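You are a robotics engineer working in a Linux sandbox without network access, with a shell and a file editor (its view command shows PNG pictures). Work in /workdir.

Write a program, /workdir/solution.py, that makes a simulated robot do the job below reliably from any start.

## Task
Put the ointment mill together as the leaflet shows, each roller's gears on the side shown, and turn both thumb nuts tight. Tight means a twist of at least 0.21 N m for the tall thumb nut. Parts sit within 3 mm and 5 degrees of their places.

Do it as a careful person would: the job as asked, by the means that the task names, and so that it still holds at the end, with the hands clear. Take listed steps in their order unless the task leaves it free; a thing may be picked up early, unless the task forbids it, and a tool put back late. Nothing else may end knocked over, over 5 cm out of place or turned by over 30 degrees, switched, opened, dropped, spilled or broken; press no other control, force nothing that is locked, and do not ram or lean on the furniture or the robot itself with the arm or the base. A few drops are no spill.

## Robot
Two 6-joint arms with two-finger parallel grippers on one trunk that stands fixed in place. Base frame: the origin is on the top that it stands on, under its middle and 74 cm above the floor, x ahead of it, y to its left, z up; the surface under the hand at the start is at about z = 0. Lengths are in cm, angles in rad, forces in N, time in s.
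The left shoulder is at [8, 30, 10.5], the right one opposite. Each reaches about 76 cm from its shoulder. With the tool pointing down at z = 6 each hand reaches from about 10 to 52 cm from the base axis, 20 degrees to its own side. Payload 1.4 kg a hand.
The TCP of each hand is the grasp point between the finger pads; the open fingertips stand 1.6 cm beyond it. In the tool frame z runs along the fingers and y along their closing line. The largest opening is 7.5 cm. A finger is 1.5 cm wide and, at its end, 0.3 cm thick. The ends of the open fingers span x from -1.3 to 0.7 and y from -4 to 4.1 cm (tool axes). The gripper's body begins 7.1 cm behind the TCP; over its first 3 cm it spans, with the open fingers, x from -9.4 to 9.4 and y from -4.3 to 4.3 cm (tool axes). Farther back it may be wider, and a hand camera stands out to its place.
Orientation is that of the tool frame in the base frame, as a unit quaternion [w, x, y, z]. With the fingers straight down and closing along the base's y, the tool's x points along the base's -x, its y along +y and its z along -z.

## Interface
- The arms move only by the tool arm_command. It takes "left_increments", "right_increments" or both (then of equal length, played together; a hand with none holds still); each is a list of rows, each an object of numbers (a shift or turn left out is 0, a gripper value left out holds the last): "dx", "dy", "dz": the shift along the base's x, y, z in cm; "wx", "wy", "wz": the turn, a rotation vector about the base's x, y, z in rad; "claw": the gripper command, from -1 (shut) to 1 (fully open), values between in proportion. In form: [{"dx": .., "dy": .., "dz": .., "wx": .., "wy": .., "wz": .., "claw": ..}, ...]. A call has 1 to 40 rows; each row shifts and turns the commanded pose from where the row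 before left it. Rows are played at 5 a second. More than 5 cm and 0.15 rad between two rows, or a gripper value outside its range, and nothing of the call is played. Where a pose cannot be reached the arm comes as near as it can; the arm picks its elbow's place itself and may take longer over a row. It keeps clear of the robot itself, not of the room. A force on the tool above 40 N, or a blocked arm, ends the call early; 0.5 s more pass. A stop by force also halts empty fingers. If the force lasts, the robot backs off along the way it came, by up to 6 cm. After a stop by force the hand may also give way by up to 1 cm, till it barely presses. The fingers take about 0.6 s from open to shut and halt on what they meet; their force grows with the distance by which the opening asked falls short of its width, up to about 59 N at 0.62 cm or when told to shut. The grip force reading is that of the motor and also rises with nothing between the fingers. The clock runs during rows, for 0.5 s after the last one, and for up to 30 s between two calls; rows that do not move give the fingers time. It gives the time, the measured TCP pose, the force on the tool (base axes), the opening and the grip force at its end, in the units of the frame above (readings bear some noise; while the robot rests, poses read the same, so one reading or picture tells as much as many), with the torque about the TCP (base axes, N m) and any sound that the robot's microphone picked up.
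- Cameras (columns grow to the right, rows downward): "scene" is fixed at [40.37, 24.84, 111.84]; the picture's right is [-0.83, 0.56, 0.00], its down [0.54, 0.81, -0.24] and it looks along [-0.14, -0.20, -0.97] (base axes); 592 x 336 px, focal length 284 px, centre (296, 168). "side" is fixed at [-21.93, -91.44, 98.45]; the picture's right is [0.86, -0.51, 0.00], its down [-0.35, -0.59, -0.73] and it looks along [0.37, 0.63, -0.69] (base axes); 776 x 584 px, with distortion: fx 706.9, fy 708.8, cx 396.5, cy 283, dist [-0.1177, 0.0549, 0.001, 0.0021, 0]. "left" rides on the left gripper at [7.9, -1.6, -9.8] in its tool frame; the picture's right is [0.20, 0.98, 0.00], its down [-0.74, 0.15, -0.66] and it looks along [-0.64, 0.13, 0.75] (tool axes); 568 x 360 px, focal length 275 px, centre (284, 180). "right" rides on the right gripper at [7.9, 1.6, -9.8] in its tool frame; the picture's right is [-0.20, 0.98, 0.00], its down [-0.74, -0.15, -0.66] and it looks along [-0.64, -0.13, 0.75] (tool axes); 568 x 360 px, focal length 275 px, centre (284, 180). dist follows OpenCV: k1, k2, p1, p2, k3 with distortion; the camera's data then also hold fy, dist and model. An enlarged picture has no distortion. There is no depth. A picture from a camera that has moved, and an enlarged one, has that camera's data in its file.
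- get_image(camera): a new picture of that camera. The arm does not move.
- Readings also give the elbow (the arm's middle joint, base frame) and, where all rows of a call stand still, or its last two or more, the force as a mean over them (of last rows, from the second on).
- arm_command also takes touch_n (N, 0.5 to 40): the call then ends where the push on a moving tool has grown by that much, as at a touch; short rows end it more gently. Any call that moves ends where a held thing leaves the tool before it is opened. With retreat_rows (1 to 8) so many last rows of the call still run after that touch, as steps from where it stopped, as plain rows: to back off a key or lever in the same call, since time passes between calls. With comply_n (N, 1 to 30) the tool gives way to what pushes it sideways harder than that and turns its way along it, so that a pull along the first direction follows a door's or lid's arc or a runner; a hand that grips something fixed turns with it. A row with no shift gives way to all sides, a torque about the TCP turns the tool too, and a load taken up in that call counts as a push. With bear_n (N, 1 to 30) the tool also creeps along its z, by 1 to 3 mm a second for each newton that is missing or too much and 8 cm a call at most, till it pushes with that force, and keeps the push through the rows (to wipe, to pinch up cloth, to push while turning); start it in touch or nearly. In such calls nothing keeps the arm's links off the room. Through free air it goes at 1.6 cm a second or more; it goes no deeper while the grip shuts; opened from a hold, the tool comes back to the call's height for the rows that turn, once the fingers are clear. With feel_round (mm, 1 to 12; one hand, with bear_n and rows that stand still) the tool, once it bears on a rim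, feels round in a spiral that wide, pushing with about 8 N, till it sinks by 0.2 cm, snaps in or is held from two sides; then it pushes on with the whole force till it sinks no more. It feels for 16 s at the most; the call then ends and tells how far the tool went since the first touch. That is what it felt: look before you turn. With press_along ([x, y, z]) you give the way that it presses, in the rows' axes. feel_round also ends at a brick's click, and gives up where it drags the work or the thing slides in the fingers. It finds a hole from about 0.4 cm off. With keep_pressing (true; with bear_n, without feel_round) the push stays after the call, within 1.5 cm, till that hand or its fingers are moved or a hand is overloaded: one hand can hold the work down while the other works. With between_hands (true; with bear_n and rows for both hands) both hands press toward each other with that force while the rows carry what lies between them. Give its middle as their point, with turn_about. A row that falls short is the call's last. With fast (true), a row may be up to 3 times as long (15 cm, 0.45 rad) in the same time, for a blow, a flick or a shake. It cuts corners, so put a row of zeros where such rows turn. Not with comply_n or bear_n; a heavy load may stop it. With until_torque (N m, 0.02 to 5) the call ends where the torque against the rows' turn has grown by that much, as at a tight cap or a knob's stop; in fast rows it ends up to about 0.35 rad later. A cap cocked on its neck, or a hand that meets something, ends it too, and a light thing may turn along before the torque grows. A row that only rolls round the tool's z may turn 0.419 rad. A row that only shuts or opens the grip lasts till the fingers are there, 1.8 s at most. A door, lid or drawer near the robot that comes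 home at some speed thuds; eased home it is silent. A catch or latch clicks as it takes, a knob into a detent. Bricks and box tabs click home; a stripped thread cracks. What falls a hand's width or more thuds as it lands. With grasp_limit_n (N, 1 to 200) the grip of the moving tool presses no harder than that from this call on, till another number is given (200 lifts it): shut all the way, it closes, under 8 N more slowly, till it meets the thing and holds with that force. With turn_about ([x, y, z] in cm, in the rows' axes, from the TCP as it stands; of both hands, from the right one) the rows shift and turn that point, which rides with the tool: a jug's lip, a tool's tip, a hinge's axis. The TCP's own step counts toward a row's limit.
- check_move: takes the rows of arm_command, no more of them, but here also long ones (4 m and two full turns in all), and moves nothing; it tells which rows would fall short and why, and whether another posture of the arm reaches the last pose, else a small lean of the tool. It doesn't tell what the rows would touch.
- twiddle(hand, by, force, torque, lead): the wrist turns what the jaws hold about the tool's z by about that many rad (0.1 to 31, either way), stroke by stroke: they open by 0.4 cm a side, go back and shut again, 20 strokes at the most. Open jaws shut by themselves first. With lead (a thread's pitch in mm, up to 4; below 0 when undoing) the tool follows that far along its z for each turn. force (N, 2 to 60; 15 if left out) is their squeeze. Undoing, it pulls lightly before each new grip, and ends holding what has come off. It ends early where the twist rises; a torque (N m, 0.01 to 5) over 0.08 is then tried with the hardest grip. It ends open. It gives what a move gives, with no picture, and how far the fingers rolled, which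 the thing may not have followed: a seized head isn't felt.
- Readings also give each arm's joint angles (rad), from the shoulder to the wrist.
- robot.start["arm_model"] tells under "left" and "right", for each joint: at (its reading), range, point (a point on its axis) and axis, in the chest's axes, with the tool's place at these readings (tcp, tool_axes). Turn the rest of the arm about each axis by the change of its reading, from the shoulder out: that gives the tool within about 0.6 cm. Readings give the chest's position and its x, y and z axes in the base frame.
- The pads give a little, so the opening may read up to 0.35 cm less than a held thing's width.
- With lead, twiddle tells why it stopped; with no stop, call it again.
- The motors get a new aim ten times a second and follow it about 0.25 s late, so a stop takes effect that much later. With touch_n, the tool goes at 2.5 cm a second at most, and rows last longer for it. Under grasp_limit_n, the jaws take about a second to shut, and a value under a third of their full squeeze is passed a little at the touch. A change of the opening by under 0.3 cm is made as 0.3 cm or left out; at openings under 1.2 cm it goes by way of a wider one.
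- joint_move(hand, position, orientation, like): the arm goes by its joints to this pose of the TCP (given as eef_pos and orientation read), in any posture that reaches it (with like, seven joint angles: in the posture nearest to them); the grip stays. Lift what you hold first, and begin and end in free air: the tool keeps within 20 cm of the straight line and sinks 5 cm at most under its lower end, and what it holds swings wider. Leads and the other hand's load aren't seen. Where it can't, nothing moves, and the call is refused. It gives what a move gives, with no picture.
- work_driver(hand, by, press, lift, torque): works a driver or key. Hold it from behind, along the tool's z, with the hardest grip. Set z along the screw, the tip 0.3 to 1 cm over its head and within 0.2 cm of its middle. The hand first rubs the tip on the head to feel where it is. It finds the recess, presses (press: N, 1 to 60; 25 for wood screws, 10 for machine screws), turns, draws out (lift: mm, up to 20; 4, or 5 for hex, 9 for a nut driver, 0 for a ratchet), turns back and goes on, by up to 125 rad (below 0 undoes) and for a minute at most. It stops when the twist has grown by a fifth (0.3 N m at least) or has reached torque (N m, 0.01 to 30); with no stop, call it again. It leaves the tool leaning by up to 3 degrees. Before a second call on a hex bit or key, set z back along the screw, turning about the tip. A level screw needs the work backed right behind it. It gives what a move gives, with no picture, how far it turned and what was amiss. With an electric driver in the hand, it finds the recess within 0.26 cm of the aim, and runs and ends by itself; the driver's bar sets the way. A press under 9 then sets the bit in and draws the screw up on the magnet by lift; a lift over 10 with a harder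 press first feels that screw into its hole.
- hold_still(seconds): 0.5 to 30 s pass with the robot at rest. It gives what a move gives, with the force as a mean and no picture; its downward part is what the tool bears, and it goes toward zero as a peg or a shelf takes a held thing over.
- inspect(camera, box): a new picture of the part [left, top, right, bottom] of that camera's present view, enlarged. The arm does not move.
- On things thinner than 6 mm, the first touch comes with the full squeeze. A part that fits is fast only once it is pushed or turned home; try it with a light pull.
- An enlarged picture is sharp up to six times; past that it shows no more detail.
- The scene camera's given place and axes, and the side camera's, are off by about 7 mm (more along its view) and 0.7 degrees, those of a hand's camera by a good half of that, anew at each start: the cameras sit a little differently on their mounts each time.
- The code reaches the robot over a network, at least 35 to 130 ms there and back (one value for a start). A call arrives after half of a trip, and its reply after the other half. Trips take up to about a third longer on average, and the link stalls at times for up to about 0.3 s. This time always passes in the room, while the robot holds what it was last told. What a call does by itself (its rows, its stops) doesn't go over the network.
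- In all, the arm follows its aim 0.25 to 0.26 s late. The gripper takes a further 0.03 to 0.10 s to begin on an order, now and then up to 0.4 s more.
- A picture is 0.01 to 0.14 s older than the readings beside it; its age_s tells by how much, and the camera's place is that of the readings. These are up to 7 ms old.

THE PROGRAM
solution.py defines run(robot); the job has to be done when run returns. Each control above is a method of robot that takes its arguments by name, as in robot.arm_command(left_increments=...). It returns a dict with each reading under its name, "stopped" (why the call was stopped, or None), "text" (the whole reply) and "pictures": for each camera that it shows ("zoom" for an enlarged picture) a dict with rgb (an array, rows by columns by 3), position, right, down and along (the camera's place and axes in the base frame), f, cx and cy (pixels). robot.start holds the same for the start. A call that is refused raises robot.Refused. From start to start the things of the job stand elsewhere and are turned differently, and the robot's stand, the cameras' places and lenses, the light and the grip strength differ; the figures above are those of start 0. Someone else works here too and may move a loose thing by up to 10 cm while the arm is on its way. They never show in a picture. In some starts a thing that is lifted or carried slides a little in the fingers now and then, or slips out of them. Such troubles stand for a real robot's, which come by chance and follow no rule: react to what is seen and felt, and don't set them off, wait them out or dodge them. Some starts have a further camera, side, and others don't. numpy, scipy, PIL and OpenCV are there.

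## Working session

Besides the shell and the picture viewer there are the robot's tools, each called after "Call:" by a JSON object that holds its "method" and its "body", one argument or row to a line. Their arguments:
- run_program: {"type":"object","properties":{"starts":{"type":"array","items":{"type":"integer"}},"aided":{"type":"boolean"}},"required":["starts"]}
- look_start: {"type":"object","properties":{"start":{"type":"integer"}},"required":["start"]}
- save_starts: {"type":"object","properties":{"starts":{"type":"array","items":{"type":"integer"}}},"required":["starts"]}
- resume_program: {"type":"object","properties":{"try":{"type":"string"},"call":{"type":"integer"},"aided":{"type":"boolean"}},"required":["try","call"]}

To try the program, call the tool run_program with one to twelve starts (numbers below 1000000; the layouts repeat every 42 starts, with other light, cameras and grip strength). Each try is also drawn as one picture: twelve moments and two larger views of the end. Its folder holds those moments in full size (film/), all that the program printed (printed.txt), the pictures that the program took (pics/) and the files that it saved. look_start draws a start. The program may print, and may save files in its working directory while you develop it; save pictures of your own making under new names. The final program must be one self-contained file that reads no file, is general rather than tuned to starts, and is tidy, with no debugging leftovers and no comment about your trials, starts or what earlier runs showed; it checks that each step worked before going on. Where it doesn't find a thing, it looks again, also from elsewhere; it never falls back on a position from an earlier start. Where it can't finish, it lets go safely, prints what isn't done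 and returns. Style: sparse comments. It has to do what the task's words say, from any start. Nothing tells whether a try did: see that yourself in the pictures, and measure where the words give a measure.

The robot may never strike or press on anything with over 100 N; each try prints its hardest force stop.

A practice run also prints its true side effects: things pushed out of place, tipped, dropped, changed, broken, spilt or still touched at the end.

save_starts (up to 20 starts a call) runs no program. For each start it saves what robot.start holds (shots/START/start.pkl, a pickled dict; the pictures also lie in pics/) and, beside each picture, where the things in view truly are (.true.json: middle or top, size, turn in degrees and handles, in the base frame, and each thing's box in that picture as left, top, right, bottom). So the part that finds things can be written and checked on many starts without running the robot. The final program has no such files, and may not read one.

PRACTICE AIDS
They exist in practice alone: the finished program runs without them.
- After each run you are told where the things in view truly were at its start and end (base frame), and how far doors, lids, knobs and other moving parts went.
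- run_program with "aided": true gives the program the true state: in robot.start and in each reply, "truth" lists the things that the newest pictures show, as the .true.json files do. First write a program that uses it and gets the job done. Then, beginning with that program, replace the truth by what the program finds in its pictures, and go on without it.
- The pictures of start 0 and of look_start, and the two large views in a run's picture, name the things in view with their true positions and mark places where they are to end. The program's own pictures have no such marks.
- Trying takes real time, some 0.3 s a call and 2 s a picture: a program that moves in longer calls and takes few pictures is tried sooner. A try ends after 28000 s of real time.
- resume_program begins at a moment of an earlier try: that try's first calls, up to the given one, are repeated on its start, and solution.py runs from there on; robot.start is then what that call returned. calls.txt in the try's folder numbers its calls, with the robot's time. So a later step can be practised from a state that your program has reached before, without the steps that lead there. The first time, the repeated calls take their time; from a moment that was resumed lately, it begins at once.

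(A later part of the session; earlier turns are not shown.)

```bash
cd /workdir && cat src/c_parts.py src/e_arm.py
```

```text
# ---------------------------------------------------------------- the parts (cm; x, y as in the assembled mill)

SLOTS = (6.7, 2.5, -1.7)
STUD_X, STUD_Y, STUD_TOP = 4.6, 6.25, 14.3
FLOOR, WALL_TOP, AXLE = 2.6, 11.25, 8.25
TIP = 1.5


def slotted(lo, hi, slots):
    """The spans that the slots leave standing."""
    ends = sorted([lo, hi] + [slot + 0.55 * s for slot in slots for s in BOTH])
    return zip(ends[::2], ends[1::2])


def frame_model():
    solids = [box((-10.08, 10.08), (-8.5, 8.5), (0.1, FLOOR), bevel=0.3),
              box((-4.3, -4.0), (-5.25, 5.25), (FLOOR, 2.85)), box((8.65, 9.1), (-5.55, 5.55), (FLOOR, 3.8))]
    for s in BOTH:
        y, low, top = (5.55 * s, 6.95 * s), AXLE - 0.48, WALL_TOP
        solids += [drum((-7.4, 6.4 * s), 0.26, 2, FLOOR, 4.2, bevel=0.15), box((-4.1, 9.1), y, (FLOOR, low)),
                   drum((STUD_X, STUD_Y * s), 0.28, 2, top, STUD_TOP - 0.1, bevel=0.15)]
        solids += [prism([(low, a), (low, b), (top - 0.3, b), (top, b - 0.3), (top, a + 0.3), (top - 0.3, a)],
                         1, *y, bevel=0.06) for a, b in slotted(-4.1, 9.1, SLOTS)]
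    return Model(solids)


def rack_model():
    solids = [box((-7, 7), (-12.42, 12.42), (0, 0.3), bevel=0.1)]
    for s in BOTH:
        x = (5.86 * s, 6.66 * s)
        solids += [box(x, (-12.42, 7.28), (0.3, 3.4))]
        solids += [box(x, y, (3.4, 4.48)) for y in slotted(-12.42, 7.28, [T[1, 3] for T in CRADLES])]
    return Model(solids)


def roller_model(*discs):
    end = max(8.28, *(x for _, x, _ in discs))
    return Model([drum((0, 0), 2.08, 0, -5.22, 5.22, bevel=0.25), drum((0, 0), 0.48, 0, -8.28, end)]
                 + [drum((0, 0), radius, 0, a, b, bevel=0.1) for radius, a, b in discs])


def pan_model():
    def ring(inset):
        return [(x * 5.37 + (0.72 - inset) * np.cos(a), y * 4.57 + (0.72 - inset) * np.sin(a))
                for k, (x, y) in enumerate(((1, 1), (-1, 1), (-1, -1), (1, -1))) for a in (k + np.arange(5) / 4) * PI / 2]
    return Model([prism(ring(0), 2, 0.15, 1.8, bevel=0.08)])


def bar_model():
    legs = [box((x - 0.49, x + 0.49), (-0.69, 0.69), (0, 2.41), bevel=0.06) for x in (-4.2, 0, 4.2)]
    return Model([box((-6.2, 6.2), (-0.71, 0.71), (2.41, 3.6), bevel=0.06)] + legs, rim((2.1, 0), 0.377, 3.6))


def hopper_model():
    solids, holes = [], []
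    for s in BOTH:
        solids += [box((1.86 * s, 2.19 * s), (-4.79, 4.79), (0, 3.7)), box((-1.86, 1.86), (4.46 * s, 4.79 * s), (0, 3.7)),
                   box((-1.2, 1.2), (4.79 * s, 7.4 * s), (1.95, 2.4))]
        holes += rim((0, STUD_Y * s), 0.397, 2.4)
    return Model(solids, holes)


def nut_model():
    return Model([drum((0, 0), 0.734, 2, 0, 1.58), drum((0, 0), 1.38, 2, 1.58, 2.89, bevel=0.08)], rim((0, 0), 0.33, 2.89))


def chute_model():
    solids, holes = [prism([(1.63, -2.64), (5.26, 2.92), (5.1, 3.02), (1.47, -2.54)], 1, -4.6, 4.6)], []
    for s in BOTH:
        solids += [prism([(0, -2.8), (0, 2.2), (6.3, 2.2), (6.56, 1.94), (6.56, -0.11), (3.57, -2.8)], 1, 4.6 * s, 5.2 * s,
                         bevel=0.08), box((-1.4, 0.6), (5.2 * s, 7.4 * s), (0, 0.75), bevel=0.06)]
        holes += rim((-0.4, 6.4 * s), 0.375, 0.75)
    return Model(solids, holes)


def fingers(opening, pieces=4):
    sections = ((1.46, -0.53, 0, 0.27), (-1.19, -2.86, 0.02, 0.75), (-3.7, -5.1, 0.3, 1.78), (-5.6, -9.4, 0.3, 2.5),
                (-7.1, -9.4, 0, 1.5))
    return [Solid([(x, s * (opening / 2 + y), z) for z, back, *faces in sections[i:i + 2] for x in (back, 0.58) for y in faces])
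            for s in BOTH for i in range(pieces)]


@functools.lru_cache(None)
def hand_model(side, opening):
    """The whole hand, and the part of it that its own camera sees."""
    seen = fingers(opening) + [box((-9.6, 0.7), (-4.3, 4.3), (-9.6, -7.1))]
    rod = [(x, y + a, z + b) for x, y, z in ((-1.5, 0, -12.3), (8, -1.7 * side, -11)) for a, b in circle((0, 0), 0.5, 4)]
    return Model(seen + [prism(circle((-4.4, 0), 3, 8), 2, -17, -9.6), Solid(rod),
                         box((7.4, 9.7), (-0.5 * side, -2.9 * side), (-11.7, -9.3))]), Model(seen)


def grips_at(points, across, pitches, bite):
    """Tool poses that close along `across`'s y, with the finger ends `bite` past each point, both ways round."""
    return [shift(*point) @ across @ rz(way) @ ry(PI + pitch) @ shift(z=bite - TIP)
            for point in points for way in HALVES for pitch in np.radians(pitches)]


class Kind:
    """A sort of thing: its shape and colour, its symmetries, how it may lie and how it may be held."""

    def __init__(self, name, model, colour, turns=None, rests=(), grips=(), width=0.0, slack=2.0, plain=0):
        self.name, self.model, self.colour, self.width, self.slack = name, model, colour, width, slack
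        self.painted = Model(model.solids[plain:]) if plain else model
        self.turns = np.eye(4)[None] if turns is None else turns
        self.rests = [np.eye(4)] + [shift(z=-apply(T, model.corners)[:, 2].min()) @ T for T in rests]
        self.grips = np.array(grips)


def roller(colour, *discs):
    return Kind(colour + " roller", roller_model(*discs), colour, rx(ALL_ROUND), width=4.15, slack=1.7, plain=2,
                grips=grips_at([(0, 0, 0)], rz(0), range(-50, 11, 10), 0.6))


HALVES, ALL_ROUND, PITCHES = np.array([0, PI]), np.arange(24) * PI / 12, range(-50, 21, 10)
CRADLES = [shift(0, y, 3.9) for y in (-9.95, -2.45, 5.05)]
FRAME = Kind("frame", frame_model(), "blue")
LEAFLET = Kind("leaflet", Model([prism([(0, -9.65), (0, 9.65), (26.5, 4.6)], 1, -21, 21)]), "pale")
RACK = Kind("rack", rack_model(), "pale")
FULL_RACK = Kind("rack", Model(RACK.model.solids + [drum(T[1:3, 3], 2.08, 0, -5.22, 5.22, bevel=0.25) for T in CRADLES]), "pale")
RED = roller("red", (2.62, -8.16, -7.24), (3.17, 8.87, 10.09))
YELLOW = roller("yellow", (1.63, -8.16, -7.24), (2.62, 7.24, 8.16))
GREEN = roller("green", (1.63, 7.24, 8.16))
ROLLERS = (RED, YELLOW, GREEN)
PAN = Kind("drip pan", pan_model(), "pale", rz(HALVES), width=0.15, slack=1.6,
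           grips=grips_at([(-6, y, 1.2) for y in (-2, 0, 2)], rz(PI / 2), PITCHES, 0.5))
BAR = Kind("bearing bar", bar_model(), "yellow", width=1.4, grips=grips_at([(0, 0, 3.1)], rz(0), PITCHES, 0.35))
HOPPER = Kind("hopper", hopper_model(), "pale", rz(HALVES), width=4.4, grips=grips_at([(0, 0, 2.4)], rz(PI / 2), PITCHES, 1.0))
NUT = Kind("thumb nut", nut_model(), "black", rz(ALL_ROUND), width=2.75, slack=2.4,
           grips=grips_at([(0, 0, 2.35)], rz(0), PITCHES, 0.5)[:len(PITCHES)])
CHUTE = Kind("chute", chute_model(), "pale", width=0.6, slack=1.8,
             grips=grips_at([(0.2, 4.9 * s, 5.3) for s in BOTH], rz(0), PITCHES, 0.6))
LOOSE = (*ROLLERS, PAN, CHUTE, HOPPER, BAR, BAR, NUT, NUT)


# ---------------------------------------------------------------- arms

LOW = np.array([-2.4, -1.2, 0.5, -1.5, -1.3, -2.03])
HIGH = np.array([2.4, 1.9, 2.9, 1.5, 1.3, 2.03])
WRIST_TO_TOOL = ry(PI) @ shift(4.4, 0, 16.63)
FRICTION = np.array([0.010, 0.015, 0.019, 0.023, 0.016, 0.016])
LEAST_STEP = np.array([0.003, 0.007, 0.010, 0.005, 0.006, 0.004])
STEP_SCATTER = np.array([0.002, 0.004, 0.006, 0.003, 0.002, 0.002])
FULL_OPENING = 7.5
LINKS = [Model([box((-3.5, 3.5), (-4.5, 4.5), (-3, 30))]), Model([box((-3.5, 28), (-4.5, 4.5), (-3, 9.5))]),
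         Model([box((-4, 4), (-4, 4), (-10.5, 3.5))])]


class Arm:
    """One arm. Its true joint angles q are those read plus offsets that are found by looking."""

    def __init__(self, robot, name, side):
        self.robot, self.name, self.side = robot, name, side
        self.base = self.nominal_base = shift(6, 30 * side, 10.5)
        self.offset, self.sag = np.zeros(6), np.array([0, -0.005, -0.003, 0, 0, 0])
        self.stiction = {way: FRICTION + 0.005 for way in BOTH}
        self.load = self.hold = None
        self.note(robot.start)
        self.aim = self.read
        self.mount = inv(self.tool) @ camera_pose(robot.start["pictures"][name])

    def links(self, q):
        q = np.asarray(q, float)
        shoulder = self.base @ rz(q[..., 0]) @ shift(2) @ ry(q[..., 1])
        elbow = shoulder @ shift(z=26.4) @ ry(q[..., 2] - PI / 2)
        forearm = elbow @ shift(24.5, 0, 6) @ ry(q[..., 3] - PI / 2)
        return shoulder, elbow, forearm, forearm @ shift(z=-7.4) @ rx(q[..., 4]) @ rz(q[..., 5]) @ WRIST_TO_TOOL

    def fk(self, q):
        return self.links(q)[3]

    def ik(self, T):
        W = inv(self.base) @ T @ inv(WRIST_TO_TOOL)
        swing = np.arctan2(W[..., 1, 3], W[..., 0, 3])
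        W = rz(-swing) @ W
        pitch = np.arctan2(W[..., 0, 2], W[..., 2, 2])
        r, z = W[..., 0, 3] - 2 + 7.4 * np.sin(pitch), W[..., 2, 3] + 7.4 * np.cos(pitch)
        upper, fore = 26.4, np.hypot(24.5, 6)
        bend = np.arccos(np.clip((r * r + z * z - upper ** 2 - fore ** 2) / (2 * upper * fore), -1, 1))
        lean = np.arctan2(r, z) - np.arctan2(fore * np.sin(bend), upper + fore * np.cos(bend))
        bend = bend + np.arctan2(6, 24.5)
        return np.stack([swing, lean, bend, pitch + PI - lean - bend, -np.arcsin(np.clip(W[..., 1, 2], -1, 1)),
                         np.arctan2(W[..., 1, 0], W[..., 1, 1])], -1)

    def reserve(self, q):
        """How far these angles are from the joints' ends."""
        return np.minimum(q - self.offset - LOW, HIGH + self.offset - q).min(-1)

    @property
    def q(self):
        return self.read + self.offset

    @property
    def tool(self):
        return self.fk(self.q)

    @property
    def hand(self):
        return hand_model(self.side, round(max(self.opening, 0) * 5) / 5)

    def body(self):
        return list(zip(LINKS + [self.hand[0]], self.links(self.q)))

    def note(self, reply):
        w, x, y, z = reply[self.name + "_orientation"]
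        self.read = self.ik(pose(Rotation.from_quat([x, y, z, w]).as_matrix(), reply[self.name + "_eef_pos"]))
        self.opening = reply[self.name + "_gripper_width"]
        self.force, self.moment = (np.array(reply[self.name + key]) for key in ("_ft_force", "_moment"))

    def command(self, rows, **options):
        reply = self.robot.arm_command(**{self.name + "_increments": rows}, **options)
        self.note(reply)
        return reply["stopped"] or next((key for key in reply if "out of reach" in key), None)

    def play(self, aims):
        """Drives the motors through these aims, a row for each where the step allows."""
        rows = []
        for aim in np.clip(aims, LOW - 0.025, HIGH + 0.025):
            for n in itertools.count(2):
                T = self.fk(np.linspace(self.aim, aim, n))
                moves, turns = np.diff(T[:, :3, 3], axis=0), rotvec(T[1:] @ inv(T[:-1]))
                if norm(moves, axis=1).max() < 4.9 and norm(turns, axis=1).max() < 0.147:
                    break
            rows += [dict(zip(("dx", "dy", "dz", "wx", "wy", "wz"), row)) for row in np.c_[moves, turns].tolist()]
            self.aim = aim
        for first in range(0, len(rows), 40):
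            stopped = self.command(rows[first:first + 40])
            if stopped:
                self.aim = self.read
                raise Trouble(f"the {self.name} arm stopped: {stopped}")

    def jump(self, q):
        """Goes there by the robot's own joint move, after which the motors' aim is known exactly."""
        T = self.fk(q - self.offset)
        x, y, z, w = Rotation.from_matrix(T[:3, :3]).as_quat()
        self.note(self.robot.joint_move(hand=self.name, position=T[:3, 3].tolist(), orientation=[w, x, y, z]))
        self.aim = q - self.offset

    def follow(self, path):
        """Follows joint angles, with each motor's aim leading by its friction."""
        path = np.vstack([self.q, path])
        lead = FRICTION * np.clip(np.diff(path, axis=0) / 0.001, -1, 1)
        path = path - self.offset + self.sag
        self.play([path[0] + 0.7 * lead[0], *(path[1:] + lead), path[-1] + lead[-1], path[-1]])

    def line(self, goal, step=0.8):
        """Moves the tool straight to the goal."""
        d = gap(self.tool, goal)
        n = int(max(norm(d[:3]), 20 * norm(d[3:])) / step) + 1
        path = self.ik(np.array([self.tool @ nudge(d * (i + 1) / n) for i in range(n)]))
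        if self.reserve(path).min() < -0.03:
            raise Trouble(f"the {self.name} arm does not reach there")
        self.follow(path)

    def pulse(self, step):
        """Makes the joints slip by a small step, and learns how hard each sticks."""
        before, way = self.read, np.sign(step)
        centre = before + self.sag + step
        lead = way * np.where(way > 0, self.stiction[1], self.stiction[-1])
        self.play([centre + lead, centre + lead, centre])
        short = np.clip((step - self.read + before) * way, -0.008, 0.008)
        for s in BOTH:
            self.stiction[s] = np.clip(self.stiction[s] + 0.6 * short * (way == s), 0.4 * FRICTION, 2 * FRICTION + 0.01)

    def trim(self, goal, points, tolerance, coast=False, tries=10):
        """Pulses joints till these points of the tool are within the tolerance, along the base's axes, of the goal.

        With coast, the goal lies lower and is to be reached later by the shoulder alone."""
        def miss(q):
            T = self.fk(q)
            off = (apply(T, points) - apply(goal, points)) / tolerance
            return np.c_[off.reshape(len(q), -1), gap(goal, T)[:, 3:] / 0.04]

        joints = (0, 3, 4, 5) if coast else range(6)
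        for attempt in range(tries + 1):
            rows = miss(self.q + np.vstack([np.zeros(6), np.eye(6) * 1e-4]))
            off, J = rows[0], (rows[1:] - rows[0]).T / 1e-4
            if coast:
                heights = np.arange(len(points)) * 3 + 2
                off, J = (x - np.multiply.outer(J[:, 1], x[heights].sum(0) / J[heights, 1].sum()) for x in (off, J))
            if abs(off).max() < 1 + 0.5 * attempt / tries or attempt == tries:
                return attempt
            options = []
            for used in (list(c) for n in range(1, 7) for c in itertools.combinations(joints, n)):
                step, d = np.zeros(6), np.linalg.lstsq(J[:, used], -off, rcond=None)[0]
                step[used] = np.sign(d) * np.clip(abs(d), LEAST_STEP[used], 0.06)
                options.append((norm(off + J @ step) ** 2 + norm(J[:, used] * STEP_SCATTER[used]) ** 2, step))
            self.pulse(min(options, key=lambda option: option[0])[1])

    def dip(self, depth):
        """Lowers the tool by the shoulder alone, while friction holds the other joints."""
        angle = depth / (norm(self.tool[:2, 3] - self.base[:2, 3]) - 2)
        angles = [*np.linspace(0, angle, 4) + FRICTION[1], angle + FRICTION[1], angle]
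        self.play(self.read + self.sag + np.outer(angles, np.eye(6)[1]))

    def claw(self, opening):
        self.command([{"claw": float(np.clip(2 * opening / FULL_OPENING - 1, -1, 1))}, {"dx": 0.0}])

    def rest(self):
        self.note(self.robot.hold_still(seconds=0.5))
```

```bash
cd /workdir && cat src/d_view.py
```

```text
# ---------------------------------------------------------------- pictures

def camera_pose(picture):
    U, _, V = np.linalg.svd(np.array([picture[axis] for axis in ("right", "down", "along")]).T)
    return pose(U @ V, picture["position"])


def grown(mask, pixels):
    kernel = cv2.getStructuringElement(cv2.MORPH_ELLIPSE, (2 * pixels + 1,) * 2)
    return cv2.dilate(mask.astype(np.uint8), kernel) > 0


class View:
    """A picture with its pinhole camera. `covers` are the (model, pose, growth) of all that may stand in the way."""

    def __init__(self, rgb, camera, f, centre):
        self.rgb, self.camera, self.f, self.centre = np.ascontiguousarray(rgb), camera, f, np.array(centre)
        self.size = np.array(rgb.shape[1::-1])
        self.seen = np.ones(rgb.shape[:2], bool)
        self.table_colour = None

    @property
    def eye(self):
        return self.camera[:3, 3]

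    def project(self, P):
        P = apply(inv(self.camera), P)
        return np.clip(P[..., :2] / np.maximum(P[..., 2:], 0.01) * self.f + self.centre, -2e4, 2e4)

    def ground(self, uv, z=0.0):
        """Where the rays of these pixels reach the height z."""
        ray = np.insert((uv - self.centre) / self.f, 2, 1, axis=-1) @ self.camera[:3, :3].T
        return self.eye + ray * (z - self.eye[2]) / np.minimum(ray[..., 2:], -0.05)

    def at(self, image, uv):
        u, v = np.moveaxis(np.clip(uv, 0, self.size - 1).astype(int), -1, 0)
        return image[v, u]

    def shows(self, P, covers=()):
        uv = self.project(P)
        shown = ((uv > 3) & (uv < self.size - 3)).all(1) & self.at(self.seen, uv)
        for model, T, growth in covers:
            back = inv(T)
            shown[shown] = ~model.hides(apply(back, self.eye), apply(back, P[shown]), growth)
        return shown

    def silhouette(self, model, T, corner=(0, 0), size=None, scale=1.0):
        image = np.zeros((self.size if size is None else size)[::-1], np.uint8)
        for solid in model.solids:
            uv = (self.project(apply(T, solid.corners)) - corner) * scale - 0.5
            cv2.fillConvexPoly(image, cv2.convexHull(np.int32(uv * 8)), 1, shift=3)
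        return image > 0

    def colours(self):
        """Masks of the colours, told by how they differ from the table's."""
        smooth = cv2.GaussianBlur(self.rgb.astype(np.float32), (0, 0), 1.2)
        r, g, b = np.moveaxis(np.log((smooth + 6) / np.float32(self.table_colour + 6)), -1, 0)
        u, v, dark = r - g, b - g, r + g + b < -1.8
        bare = (np.hypot(u, v) < 0.075) & ~dark
        neutral = (np.hypot(u - 0.13, v - 0.09) < 0.12) & ~bare
        return dict(bare=bare, pale=neutral, black=neutral & dark, blue=(v - u > 0.13) & (v > 0.12),
                    yellow=(v < -0.25) & (u > 0.12), red=(u > 0.55) & (v > -0.25), green=u < -0.2)

    def image(self):
        """The picture in units of its own grain."""
        image = cv2.GaussianBlur(np.sqrt(self.rgb + np.float32(10)), (0, 0), 0.7)
        steps = norm(image[::4, 2::4] - image[::4, :-2:4], axis=2)[self.seen[::4, 2::4]]
        return image / max(float(np.percentile(steps, 40)), 0.06)

    def edges(self, model, T, covers=(), every=1):
        """The model's visible edge points, their pixels and their normals in the picture."""
        P, t = model.outline(apply(inv(T), self.eye), every)
        shown = self.shows(apply(T, P), covers)
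        P, ahead = apply(T, P[shown]), apply(T, (P + 0.01 * t)[shown])
        uv = self.project(P)
        return P, uv, unit(self.project(ahead) - uv)[:, ::-1] * (1, -1)

    def steps(self, uv, normals, reach):
        """Offsets and weights of the steps in colour along the normals."""
        s = np.arange(-reach - 2, reach + 3)
        lines = uv[:, None] + s[:, None] * normals[:, None] - 0.5
        profile = sum(cv2.remap(self.image, np.float32(lines + k * normals[:, None, ::-1] * (1, -1)), None, cv2.INTER_LINEAR,
                                borderMode=cv2.BORDER_REPLICATE) for k in (-2, 0, 2)) / 3
        rise = norm(profile[:, 2:] - profile[:, :-2], axis=2)
        a, b, c = rise[:, :-2], rise[:, 1:-1], rise[:, 2:]
        offsets = s[2:-2] + np.clip(0.5 * (a - c) / np.minimum(a - 2 * b + c, -1e-6), -0.5, 0.5)
        return offsets, ((b >= a) & (b > c)) * np.clip(1 - 1.3 / np.maximum(b, 1), 0, 1)

    def fit(self, model, prior, spread, covers=(), start=None, pivot=None, reaches=(10, 7, 4, 3, 3)):
        """Lays the model's edges on the picture's. The prior is off by about `spread`, in the pivot's axes.

        Gives the pose and the share of edge points that were found."""
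        pivot = shift(*apply(prior, model.middle)) if pivot is None else pivot
        T, share = prior if start is None else start, 0.0
        stiffness = np.diag(np.array(spread) ** -2.0)
        for reach in reaches:
            P, uv, normals = self.edges(model, T, covers)
            if len(P) < 12:
                return T, 0.0
            offsets, strengths = self.steps(uv, normals, reach)
            moved = T @ inv(prior) @ pivot
            C = apply(inv(self.camera), P)
            slope = np.c_[normals, -(normals * C[:, :2]).sum(1) / C[:, 2]] * self.f / C[:, 2:] @ (inv(self.camera) @ moved)[:3, :3]
            J, d, pull = np.c_[slope, np.cross(apply(inv(moved), P), slope)], np.zeros(6), stiffness @ gap(moved, pivot)
            for width in reach * np.array([0.5, 0.4, 0.3, 0.3]):
                near = strengths * np.exp(-0.5 * ((offsets - (J @ d)[:, None]) / width) ** 2)
                best = near.argmax(1)[:, None]
                weights = near.max(1) / (2 * width) ** 2 * min(1, 200 / len(P))
                d = np.linalg.solve(J.T * weights @ J + stiffness,
                                    J.T * weights @ np.take_along_axis(offsets, best, 1)[:, 0] + pull)
            T = moved @ nudge(d) @ inv(moved) @ T
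            share = ((abs(offsets - (J @ d)[:, None]) < 1.2) & (strengths > 0.3)).any(1).sum() / (len(P) + 4)
        return T, share

    def search(self, model, poses, reach, covers=()):
        """Of these poses, each shifted across the picture by up to the reach, the one whose edges suit best."""
        smooth = cv2.GaussianBlur(self.image, (0, 0), 2.2)
        gx, gy = cv2.Sobel(smooth, -1, 1, 0), cv2.Sobel(smooth, -1, 0, 1)
        xx, xy, yy = (gx * gx).sum(2), (gx * gy).sum(2), (gy * gy).sum(2)
        field = (xx - yy + 2j * xy) / (xx + yy + 30)
        best = (-1.0, poses[0])
        for T in poses:
            P, uv, normals = self.edges(model, T, covers, 1 + len(model.p) // 700)
            if len(P) >= 12:
                per_cm = self.f / apply(inv(self.camera), P)[:, 2].mean()
                span = np.arange(-round(reach * per_cm / 3), round(reach * per_cm / 3) + 1) * 3
                moves = np.stack(np.meshgrid(span, span), -1).reshape(-1, 2)
                scores = (self.at(field, uv + moves[:, None]) @ (normals @ (1, -1j)) ** 2).real / len(P)
                move = self.camera[:3, :2] @ moves[scores.argmax()] / per_cm
                best = max(best, (scores.max(), shift(*move) @ T), key=lambda found: found[0])
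        return best[1]

    def painted(self, kind, T, covers=()):
        """The share of the thing's visible painted side that has its colour."""
        uv = np.argwhere(self.silhouette(kind.painted, T) & self.seen)[:, ::-1] + 0.5
        own = norm(apply(T, kind.painted.middle) - self.eye)
        for model, there, _ in covers:
            if len(uv) and norm(apply(there, model.middle) - self.eye) < own:
                uv = uv[~self.at(self.silhouette(model, there), uv)]
        return self.at(self.colours[kind.colour], uv).mean() if len(uv) > 20 else 0.5


class Plan(View):
    """Pictures from one place, laid out on the table's plane."""
    CELL = 0.13

    def __init__(self, eye):
        size = np.int32(np.array([156, 78]) / self.CELL)
        super().__init__(np.zeros((*size[::-1], 3), np.uint8), shift(*eye) @ rz(-PI / 2) @ rx(PI), eye[2] / self.CELL,
                         (np.array([78, 76]) - eye[1::-1]) / self.CELL)
        self.seen[:] = False

    def paste(self, view, wanted):
        corners = view.size * np.float32([(0.3, 0.3), (0.7, 0.3), (0.7, 0.7), (0.3, 0.7)])
        H = cv2.getPerspectiveTransform(np.float32(corners - 0.5), np.float32(self.project(view.ground(corners)) - 0.5))
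        size = tuple(self.size.tolist())
        inside = wanted & (cv2.warpPerspective(np.uint8(view.seen) * 255, H, size) == 255)
        self.rgb[inside] = cv2.warpPerspective(view.rgb, H, size)[inside]
        self.seen |= inside
        for stale in ("colours", "image", "table"):
            vars(self).pop(stale, None)

    def table(self):
        """The table's top, with all that stands on it."""
        _, labels, stats, _ = cv2.connectedComponentsWithStats(np.uint8(~grown(~(self.colours["bare"] & self.seen), 3)))
        large = np.r_[False, stats[1:, cv2.CC_STAT_AREA] > 3000]
        points = cv2.findNonZero(np.uint8(large[labels]))
        top = np.zeros(self.seen.shape, np.uint8)
        return top > 0 if points is None else cv2.fillConvexPoly(top, cv2.convexHull(points), 1) > 0

    def guesses(self, kind, taken, rests):
        """Poses, best first, at which the thing's silhouette suits a patch of its colour."""
        free = self.seen & ~taken
        patches = np.uint8(self.colours[kind.colour] & free & (self.table | (kind is LEAFLET)))
        _, labels, stats, centres = cv2.connectedComponentsWithStats(cv2.morphologyEx(patches, cv2.MORPH_OPEN, np.ones((3, 3))))
        layers = [(kind.painted, self.colours[kind.colour])] + [(kind.model, ~self.colours["bare"])] * (kind.painted is not kind.model)
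        fields = [np.where(mask, np.float32(1), np.float32(-1)) * free for _, mask in layers]
        scale, found = min(1.0, 3.5 / kind.model.radius), []
        half = np.full(2, int(kind.model.radius * 1.5 / self.CELL * scale))
        for rest, label in itertools.product(rests, range(1, len(stats))):
            area, middle = stats[label, cv2.CC_STAT_AREA] * scale ** 2, apply(rest, kind.model.middle)
            place = self.ground(centres[label], middle[2])
            poses = shift(*place) @ rz(np.arange(1 if kind is NUT and rest[2, 2] ** 2 > 0.9 else 48) * PI / 24) @ shift(*-middle) @ rest
            corner = centres[label] - half / scale
            if area < 0.25 * self.silhouette(kind.painted, poses[0], corner, 2 * half, scale).sum():
                continue
            M = np.c_[np.eye(2) * scale, 2 * half - centres[label] * scale]
            windows = [cv2.warpAffine(field, M, tuple((4 * half).tolist())) for field in fields]
            turned = []
            for T in poses:
                shapes = [np.float32(self.silhouette(model, T, corner, 2 * half, scale)) for model, _ in layers]
                suits = sum(cv2.matchTemplate(w, s, cv2.TM_CCORR) / (s.sum() + 1) for w, s in zip(windows, shapes)) / len(layers)
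                _, score, _, spot = cv2.minMaxLoc(suits)
                there = self.ground(centres[label] + (spot - half) / scale, middle[2])
                turned.append((score - 0.5 * max(0, 1 - shapes[0].sum() / area), shift(*there - place) @ T))
            scores = np.array([score for score, _ in turned])
            peaks = np.flatnonzero(scores >= np.max([np.roll(scores, k) for k in range(-3, 4)], axis=0))
            found += [turned[i] for i in sorted(peaks, key=lambda i: -scores[i])[:4]]
        return sorted(found, key=lambda guess: -guess[0])

    def find(self, kind, taken, covers, rests):
        """The pose of a thing of this kind that lies on the table, or None."""
        best = (0.5, None)
        for suits, guess in self.guesses(kind, taken, rests)[:8 + 4 * len(rests)]:
            T, share = self.fit(kind.model, guess, (2, 2, 0.01, 0.002, 0.002, 0.2), covers)
            if share > 0.35 and (share + suits) / 2 > best[0]:
                best = ((share + suits) / 2, T)
        return best[1]
```

```bash
cd /workdir && cat src/f_bench.py
```

```text
# ---------------------------------------------------------------- the bench: what is where, and ways round it

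STANCES = [np.array(q) for q in ((2.0, -0.2, 1.5, 1.4, 0, 0), (0.1, -0.65, 1.8, 1.4, 0, 0), (0.6, 0.55, 0.7, 1.4, 0, 0))]
FIXTURES = Model([drum((0, 0), 6.5, 2, 0, 8), box((-12, 3.5), (-3.5, 3.5), (0, 60))]
                 + [solid for s in BOTH for solid in (box((2, 10), (19.5 * s, 40.5 * s), (0, 1)), drum((6, 30 * s), 5.5, 2, 0, 13))])
WALL_X = 69.5


class Thing:
    def __init__(self, kind, T):
        self.kind, self.model, self.T = kind, kind.model, T
        self.fitted = False


class Bench:
    def __init__(self, robot):
        self.robot = robot
        self.arms = [Arm(robot, "left", 1), Arm(robot, "right", -1)]
        self.things, self.frame, self.plan = [], None, None
        self.scene_shift = np.eye(4)
        self.table_colours = {}

    def standing(self, *ignored):
        held = [arm.load for arm in self.arms]
        return [thing for thing in self.things if thing not in held and thing not in ignored]

    def clearance(self, arm, q, opening=None, ignored=None, coarse=False):
        """The least room round the arm, for each row of joint angles. The coarse check also takes in the load."""
        hand = arm.hand[0] if opening is None else hand_model(arm.side, round(opening, 1))[0]
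        points = hand.skin[::3 if coarse else 1]
        spare = np.minimum(0.07 * norm(points[:, ::2] - (0, 1.6), axis=1), 0.7)
        if coarse and arm.load:
            load = apply(arm.hold, arm.load.model.skin[::2])
            points, spare = np.vstack([points, load]), np.r_[spare, np.zeros(len(load))]
        frames = arm.links(q)
        P = np.concatenate([apply(frames[3], points)] + [apply(T, link.skin[::12]) for link, T in zip(LINKS[1:], frames[1:])], 1)
        spare = np.r_[spare, np.zeros(P.shape[1] - len(spare))]
        room = np.minimum(P[..., 2], WALL_X - P[..., 0])
        upper = LINKS[0].distance(apply(inv(frames[0]), P[:, :len(points)]).reshape(-1, 3), 0).reshape(len(P), -1)
        room[:, :len(points)] = np.minimum(room[:, :len(points)], upper)
        P, room = P.reshape(-1, 3), room.ravel()
        other = self.arms[arm is self.arms[0]]
        for model, T in [(t.model, t.T) for t in self.standing(ignored)] + [(FIXTURES, np.eye(4))] + other.body():
            corners = apply(T, model.corners)
            near = np.flatnonzero(P[:, 2] < corners[:, 2].max() + 3)
            near = near[((P[near] > corners.min(0) - 3) & (P[near] < corners.max(0) + 3)).all(1)]
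            if len(near):
                room[near] = np.minimum(room[near], model.distance(apply(inv(T), P[near]), 3))
        return np.minimum((room.reshape(len(q), -1) - spare).min(1), 2.3)

    def route(self, arm, goal):
        """Rows of joint angles that lead to the goal, clear of everything and well over the table."""
        ends = np.array([arm.q, goal])
        at_ends, tips = self.clearance(arm, ends, coarse=True), arm.fk(ends)[:, :3, 3]
        low = apply(arm.hold, arm.load.model.corners) if arm.load else np.array([(0, y, 1.6) for y in (-4, 4)])
        floors = apply(arm.fk(ends), low)[..., 2].min(1)

        def free(q):
            T = arm.fk(q)
            away = norm(T[:, None, :3, 3] - tips, axis=2)
            fine = (arm.reserve(q) > min(0, arm.reserve(ends).min()) - 0.01) & (T[:, 2, 3] < 48)
            fine &= apply(T, low)[..., 2].min(1) > np.minimum((floors - 0.3 + 0.5 * away).min(1), 8)
            if fine.any():
                fine[fine] = self.clearance(arm, q[fine], coarse=True) > np.minimum((at_ends - 0.25 + 0.2 * away[fine]).min(1), 2)
            return fine

        weights = np.array([40, 40, 35, 25, 20, 15])
        size = rng.uniform(0.1, 1, (500, 1, 1)) ** 1.5
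        along = np.sort(rng.uniform(-0.25, 1.25, (500, 2, 1)).clip(0, 1), axis=1)
        detours = ends[0] + along * (goal - ends[0]) + size * rng.normal((0, -0.55, 0, 0, 0, 0), (0.12, 0.2, 0.3, 0.3, 0.2, 0.3), (500, 2, 6))
        routes = [ends] + [np.vstack([ends[0], via, goal]) for via in detours]
        for corners in sorted(routes, key=lambda c: norm(np.diff(c, axis=0) * weights, axis=1).sum()):
            marks = np.r_[0, np.cumsum(norm(np.diff(corners, axis=0) * weights, axis=1))]
            stops = [0.0]
            while stops[-1] < marks[-1] or len(stops) < 2:
                stops.append(stops[-1] + min(3.2, 0.9 + 0.35 * min(stops[-1], marks[-1] - stops[-1])))
            path = np.array([np.interp(stops, marks, angles) for angles in corners.T]).T
            if free(corners).all() and free(path[1::4]).all() and free(path).all():
                return path[1:]
        raise Trouble(f"the {arm.name} arm finds no free way")

    def travel(self, arm, goal):
        other = self.arms[arm is self.arms[0]]
        self.stand(other)
        arm.follow(self.route(arm, goal))

    def stand(self, arm, stance=STANCES[0]):
        goal = stance * (arm.side, 1, 1, 1, 1, 1) + arm.offset
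        if abs(goal - arm.q).max() > 0.1:
            arm.base = arm.nominal_base
            arm.follow(self.route(arm, goal))
            arm.jump(goal)

    # ------------------------------------------------------------ looking from above

    def photograph(self, plan):
        """Adds to the plan what the scene camera now sees of the table and the plan still lacks."""
        picture = self.robot.start["pictures"]["scene"]
        whole = View(picture["rgb"], self.scene_shift @ camera_pose(picture), picture["f"], (picture["cx"], picture["cy"]))
        plan = plan or Plan(whole.eye)
        bodies = [(FIXTURES, np.eye(4))] + [part for arm in self.arms for part in arm.body()]
        wanted = ~plan.seen & ~grown(np.any([plan.silhouette(*part) for part in bodies], axis=0), 9)
        ground = plan.ground(np.argwhere(wanted[::8, ::8])[:, ::-1] * 8.0)
        uv = whole.project(ground[(ground[:, 0] > 5) & (ground[:, 0] < 73) & (abs(ground[:, 1]) < 75)])
        uv = uv[((uv > 1) & (uv < whole.size - 1)).all(1)]
        tile = whole.size / max(1.0, plan.f / whole.f)
        for centre in np.unique(uv // (tile - 2), axis=0) * (tile - 2) + tile / 2 - 1:
            corner = np.clip(centre - tile / 2, 0, whole.size - tile - 0.01)
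            zoom = self.robot.inspect(camera="scene", box=np.r_[corner, corner + tile].clip(0).tolist())["pictures"]["zoom"]
            plan.paste(View(zoom["rgb"], whole.camera, zoom["f"], (zoom["cx"], zoom["cy"])), wanted)
        middle = np.s_[100:500:4, 250:950:4]
        plan.table_colour = np.median(plan.rgb[middle][plan.seen[middle]], axis=0)
        return plan

    def identify(self, plan):
        """Finds all that stands on the table, and gives the kinds that are missing."""
        self.things = [t for t in self.things if t.fitted or t.kind in (FRAME, LEAFLET, RACK)]
        missing = [FRAME, LEAFLET, RACK, *LOOSE]
        for thing in self.things:
            missing.remove(thing.kind)

        def taken(margin):
            return grown(np.any([~plan.seen & False] + [plan.silhouette(t.model, t.T) for t in self.things], axis=0), margin)

        for kind in list(missing):
            covers = [(t.model, t.T, 0) for t in self.things]
            T = self.in_rack(plan, kind, covers) if kind in ROLLERS else None
            if T is None:
                T = plan.find(FULL_RACK if kind is RACK else kind, taken(3), covers, kind.rests)
            if T is not None:
                self.things.append(Thing(kind, T))
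                missing.remove(kind)
        self.frame = next((t for t in self.things if t.kind is FRAME), None)
        strange = ~grown(plan.colours["bare"] | taken(8) | ~plan.seen | ~plan.table, 8)
        for contour in cv2.findContours(np.uint8(strange), cv2.RETR_EXTERNAL, cv2.CHAIN_APPROX_SIMPLE)[0]:
            centre, size, angle = cv2.minAreaRect(np.float32(plan.ground(contour[:, 0])[:, :2]))
            x, y = np.array(size) / 2 + 1
            if max(x, y) < 12:
                lump = Model([box((-x, x), (-y, y), (0, min(14, 2.5 * min(x, y))))])
                self.things.append(Thing(Kind("other thing", lump, None), shift(*centre) @ rz(np.radians(angle))))
        return missing

    def in_rack(self, plan, kind, covers):
        places = [t.T @ cradle @ rz(way) for t in self.things if t.kind is RACK for cradle in CRADLES for way in HALVES]
        shares = [plan.painted(kind, T) for T in places]
        return places[np.argmax(shares)] if places and max(shares) > 0.55 else None

    def survey(self):
        plan = None
        for stance in STANCES:
            for arm in self.arms:
                self.stand(arm, stance)
            self.plan = plan = self.photograph(plan)
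            missing = self.identify(plan)
            if not missing:
                break
        return missing

    # ------------------------------------------------------------ looking from the hands

    def look(self, arm):
        arm.rest()
        picture = self.robot.get_image(camera=arm.name)["pictures"][arm.name]
        view = View(picture["rgb"], arm.tool @ arm.mount, picture["f"], (picture["cx"], picture["cy"]))
        ground = view.ground(np.stack(np.meshgrid(*(np.arange(8.0, n, 16) for n in view.size)), -1).reshape(-1, 2))
        ground = ground[self.plan.shows(ground) & self.plan.at(self.plan.colours["bare"], self.plan.project(ground))]
        ground = ground[view.shows(ground, self.covers(arm))]
        if len(ground) > 60:
            self.table_colours[arm] = np.median(view.at(view.rgb, view.project(ground)), axis=0)
        view.table_colour = self.table_colours.get(arm, self.plan.table_colour)
        return view

    def covers(self, arm, *ignored):
        near = [t for t in self.standing(*ignored) if norm(t.T[:2, 3] - arm.tool[:2, 3]) < 30 and t.kind.colour]
        load = [(arm.load.model, arm.tool @ arm.hold, 0.15)] if arm.load and arm.load not in ignored else []
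        return [(arm.hand[1], arm.tool, 0.2)] + load + [(t.model, t.T, 0.0) for t in near]

    def viewpoints(self, arm, target, near, far):
        """Joint angles at which the hand's camera has the target clear of the fingers."""
        def some(lo, hi):
            return rng.uniform(lo, hi, 3000)

        camera = (shift(*target) @ rz(some(-PI, PI)) @ rx(PI + some(0, 0.8)) @ shift(z=-some(near, far))
                  @ rz(some(-PI, PI)) @ ry(some(-0.2, 0.2)) @ rx(-0.27))
        q = arm.ik(camera @ inv(arm.mount))
        q = q[(arm.reserve(q) > 0.08) & (abs(q[:, 4]) < 0.9) & (q[:, 3] > -0.3)][:120]
        return q[self.clearance(arm, q, coarse=True) > 2] if len(q) else q

    def calibrate(self):
        """Finds the joints' offsets, the cameras' seats and the frame's place from views of the frame."""
        start, middle = self.frame.T, shift(*FRAME.model.middle)
        mounts, sights, tips = [arm.mount for arm in self.arms], [], []
        spread = np.r_[1.5, 1.5, 0.015, 2 * ([0.02] * 3 + [0.05] * 3 + [0.3] * 3 + [0.006] * 3)]

        def misfit(x):
            self.frame.T = start @ shift(x[0], x[1]) @ rz(x[2])
            for arm, mount, own in zip(self.arms, mounts, x[3:].reshape(2, 12)):
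                arm.offset, arm.mount = own[:6], mount @ nudge(own[6:])
            gaps = [gap(self.frame.T @ middle, arm.fk(read + arm.offset) @ arm.mount @ seen @ middle) for arm, read, seen in sights]
            gaps += [gap(np.eye(4), arm.mount @ seen) * ([3] * 3 + [0.2] * 3) for arm, seen in tips]
            return np.r_[x / spread / 3, (np.array(gaps) / ([0.25] * 3 + [0.012] * 3)).ravel()]

        def solve():
            misfit(least_squares(misfit, np.zeros(27), x_scale=spread, loss="soft_l1").x)

        for arm in self.arms:
            places = self.viewpoints(arm, apply(start, (0, 0, 5)), 20, 36)
            lowest = apply(arm.fk(places), arm.hand[0].corners)[..., 2].min(1)
            visited, brightest = [], 0
            for _ in range(11):
                novelty = norm((places[:, None] - visited) * (2, 2, 2, 1.5, 1.5, 0.6), axis=2).min(1) if visited else lowest
                best = np.argmax(novelty * (lowest > (18 if len(visited) > 1 else 20)))
                self.travel(arm, places[best])
                lowest[best] = 0
                view, covers = self.look(arm), self.covers(arm, self.frame)
                loose = 1.0 if len(visited) < 2 else 0.3
                guess = view.search(FRAME.model, self.frame.T @ rz(np.linspace(-0.12, 0.12, 5) * loose), 6 * loose, covers)
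                T, share = view.fit(FRAME.model, guess, [2] * 3 + [0.08] * 3, covers, reaches=(14, 12, 10, 7, 5, 4, 3, 3))
                if share > 0.55:
                    visited.append(arm.q)
                    sights.append((arm, arm.read, inv(view.camera) @ T))
                    solve()
                brightest = np.maximum(brightest, view.rgb)
                if len(visited) == 6:
                    break
            if len(visited) < 4:
                raise Trouble(f"the {arm.name} hand's camera does not make out the frame")
            view, ends = View(brightest, arm.mount, view.f, view.centre), Model(fingers(arm.opening, 2), step=0.08)
            T, share = view.fit(ends, np.eye(4), [0.5] * 3 + [0.004] * 3, start=view.search(ends, [np.eye(4)], 0.8))
            if share > 0.3:
                tips.append((arm, inv(arm.mount) @ T))
                solve()
        self.scene_shift = shift(*self.frame.T[:2, 3] - start[:2, 3])
        for thing in self.standing(self.frame):
            thing.T = self.scene_shift @ thing.T

    def locate(self, arm, thing, reach=3.0):
        """Measures where a thing stands, near where it was last seen."""
        view, covers, middle = self.look(arm), self.covers(arm, thing), apply(thing.T, thing.model.middle)
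        guess = view.search(thing.model, about(middle, rz(np.linspace(-0.06, 0.06, 5) * reach)) @ thing.T, reach, covers)
        there = apply(guess, thing.model.middle)
        guess = shift(*view.ground(view.project(there), middle[2]) - there) @ guess
        fits = [view.fit(thing.model, thing.T, (reach, reach, 0.4, 0.012, 0.012, 0.2), covers, start) for start in (guess, thing.T)]
        T, share = max(fits, key=lambda found: found[1])
        if share < 0.45 or view.painted(thing.kind, T, covers) < 0.5:
            raise Trouble(f"the {thing.kind.name} is not where it was seen")
        thing.T = T

    def inspect_load(self, arm, view):
        """Measures how the load sits in the fingers."""
        model, covers, prior = arm.load.model, self.covers(arm, arm.load), arm.tool @ arm.hold
        pads = arm.tool @ shift(z=1)
        starts = (prior, view.search(model, pads @ ry(np.linspace(-0.3, 0.3, 7)) @ inv(pads) @ prior, 1.2, covers))
        T, share = max((view.fit(model, prior, (0.6, 0.15, 0.6, 0.04, 0.2, 0.04), covers, start, pads) for start in starts),
                       key=lambda found: found[1])
        if share < 0.4:
            raise Trouble(f"the {arm.load.kind.name} does not show in the fingers")
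        arm.hold = inv(arm.tool) @ T

    def anchor(self, arm, view):
        """Corrects the arm's place by where its camera sees the frame."""
        T, share = view.fit(FRAME.model, self.frame.T, [0.4] * 3 + [0.012] * 3, self.covers(arm, self.frame))
        if share < 0.4:
            raise Trouble("the frame does not show where it should")
        correction = self.frame.T @ inv(T)
        arm.base, view.camera = correction @ arm.base, correction @ view.camera
```

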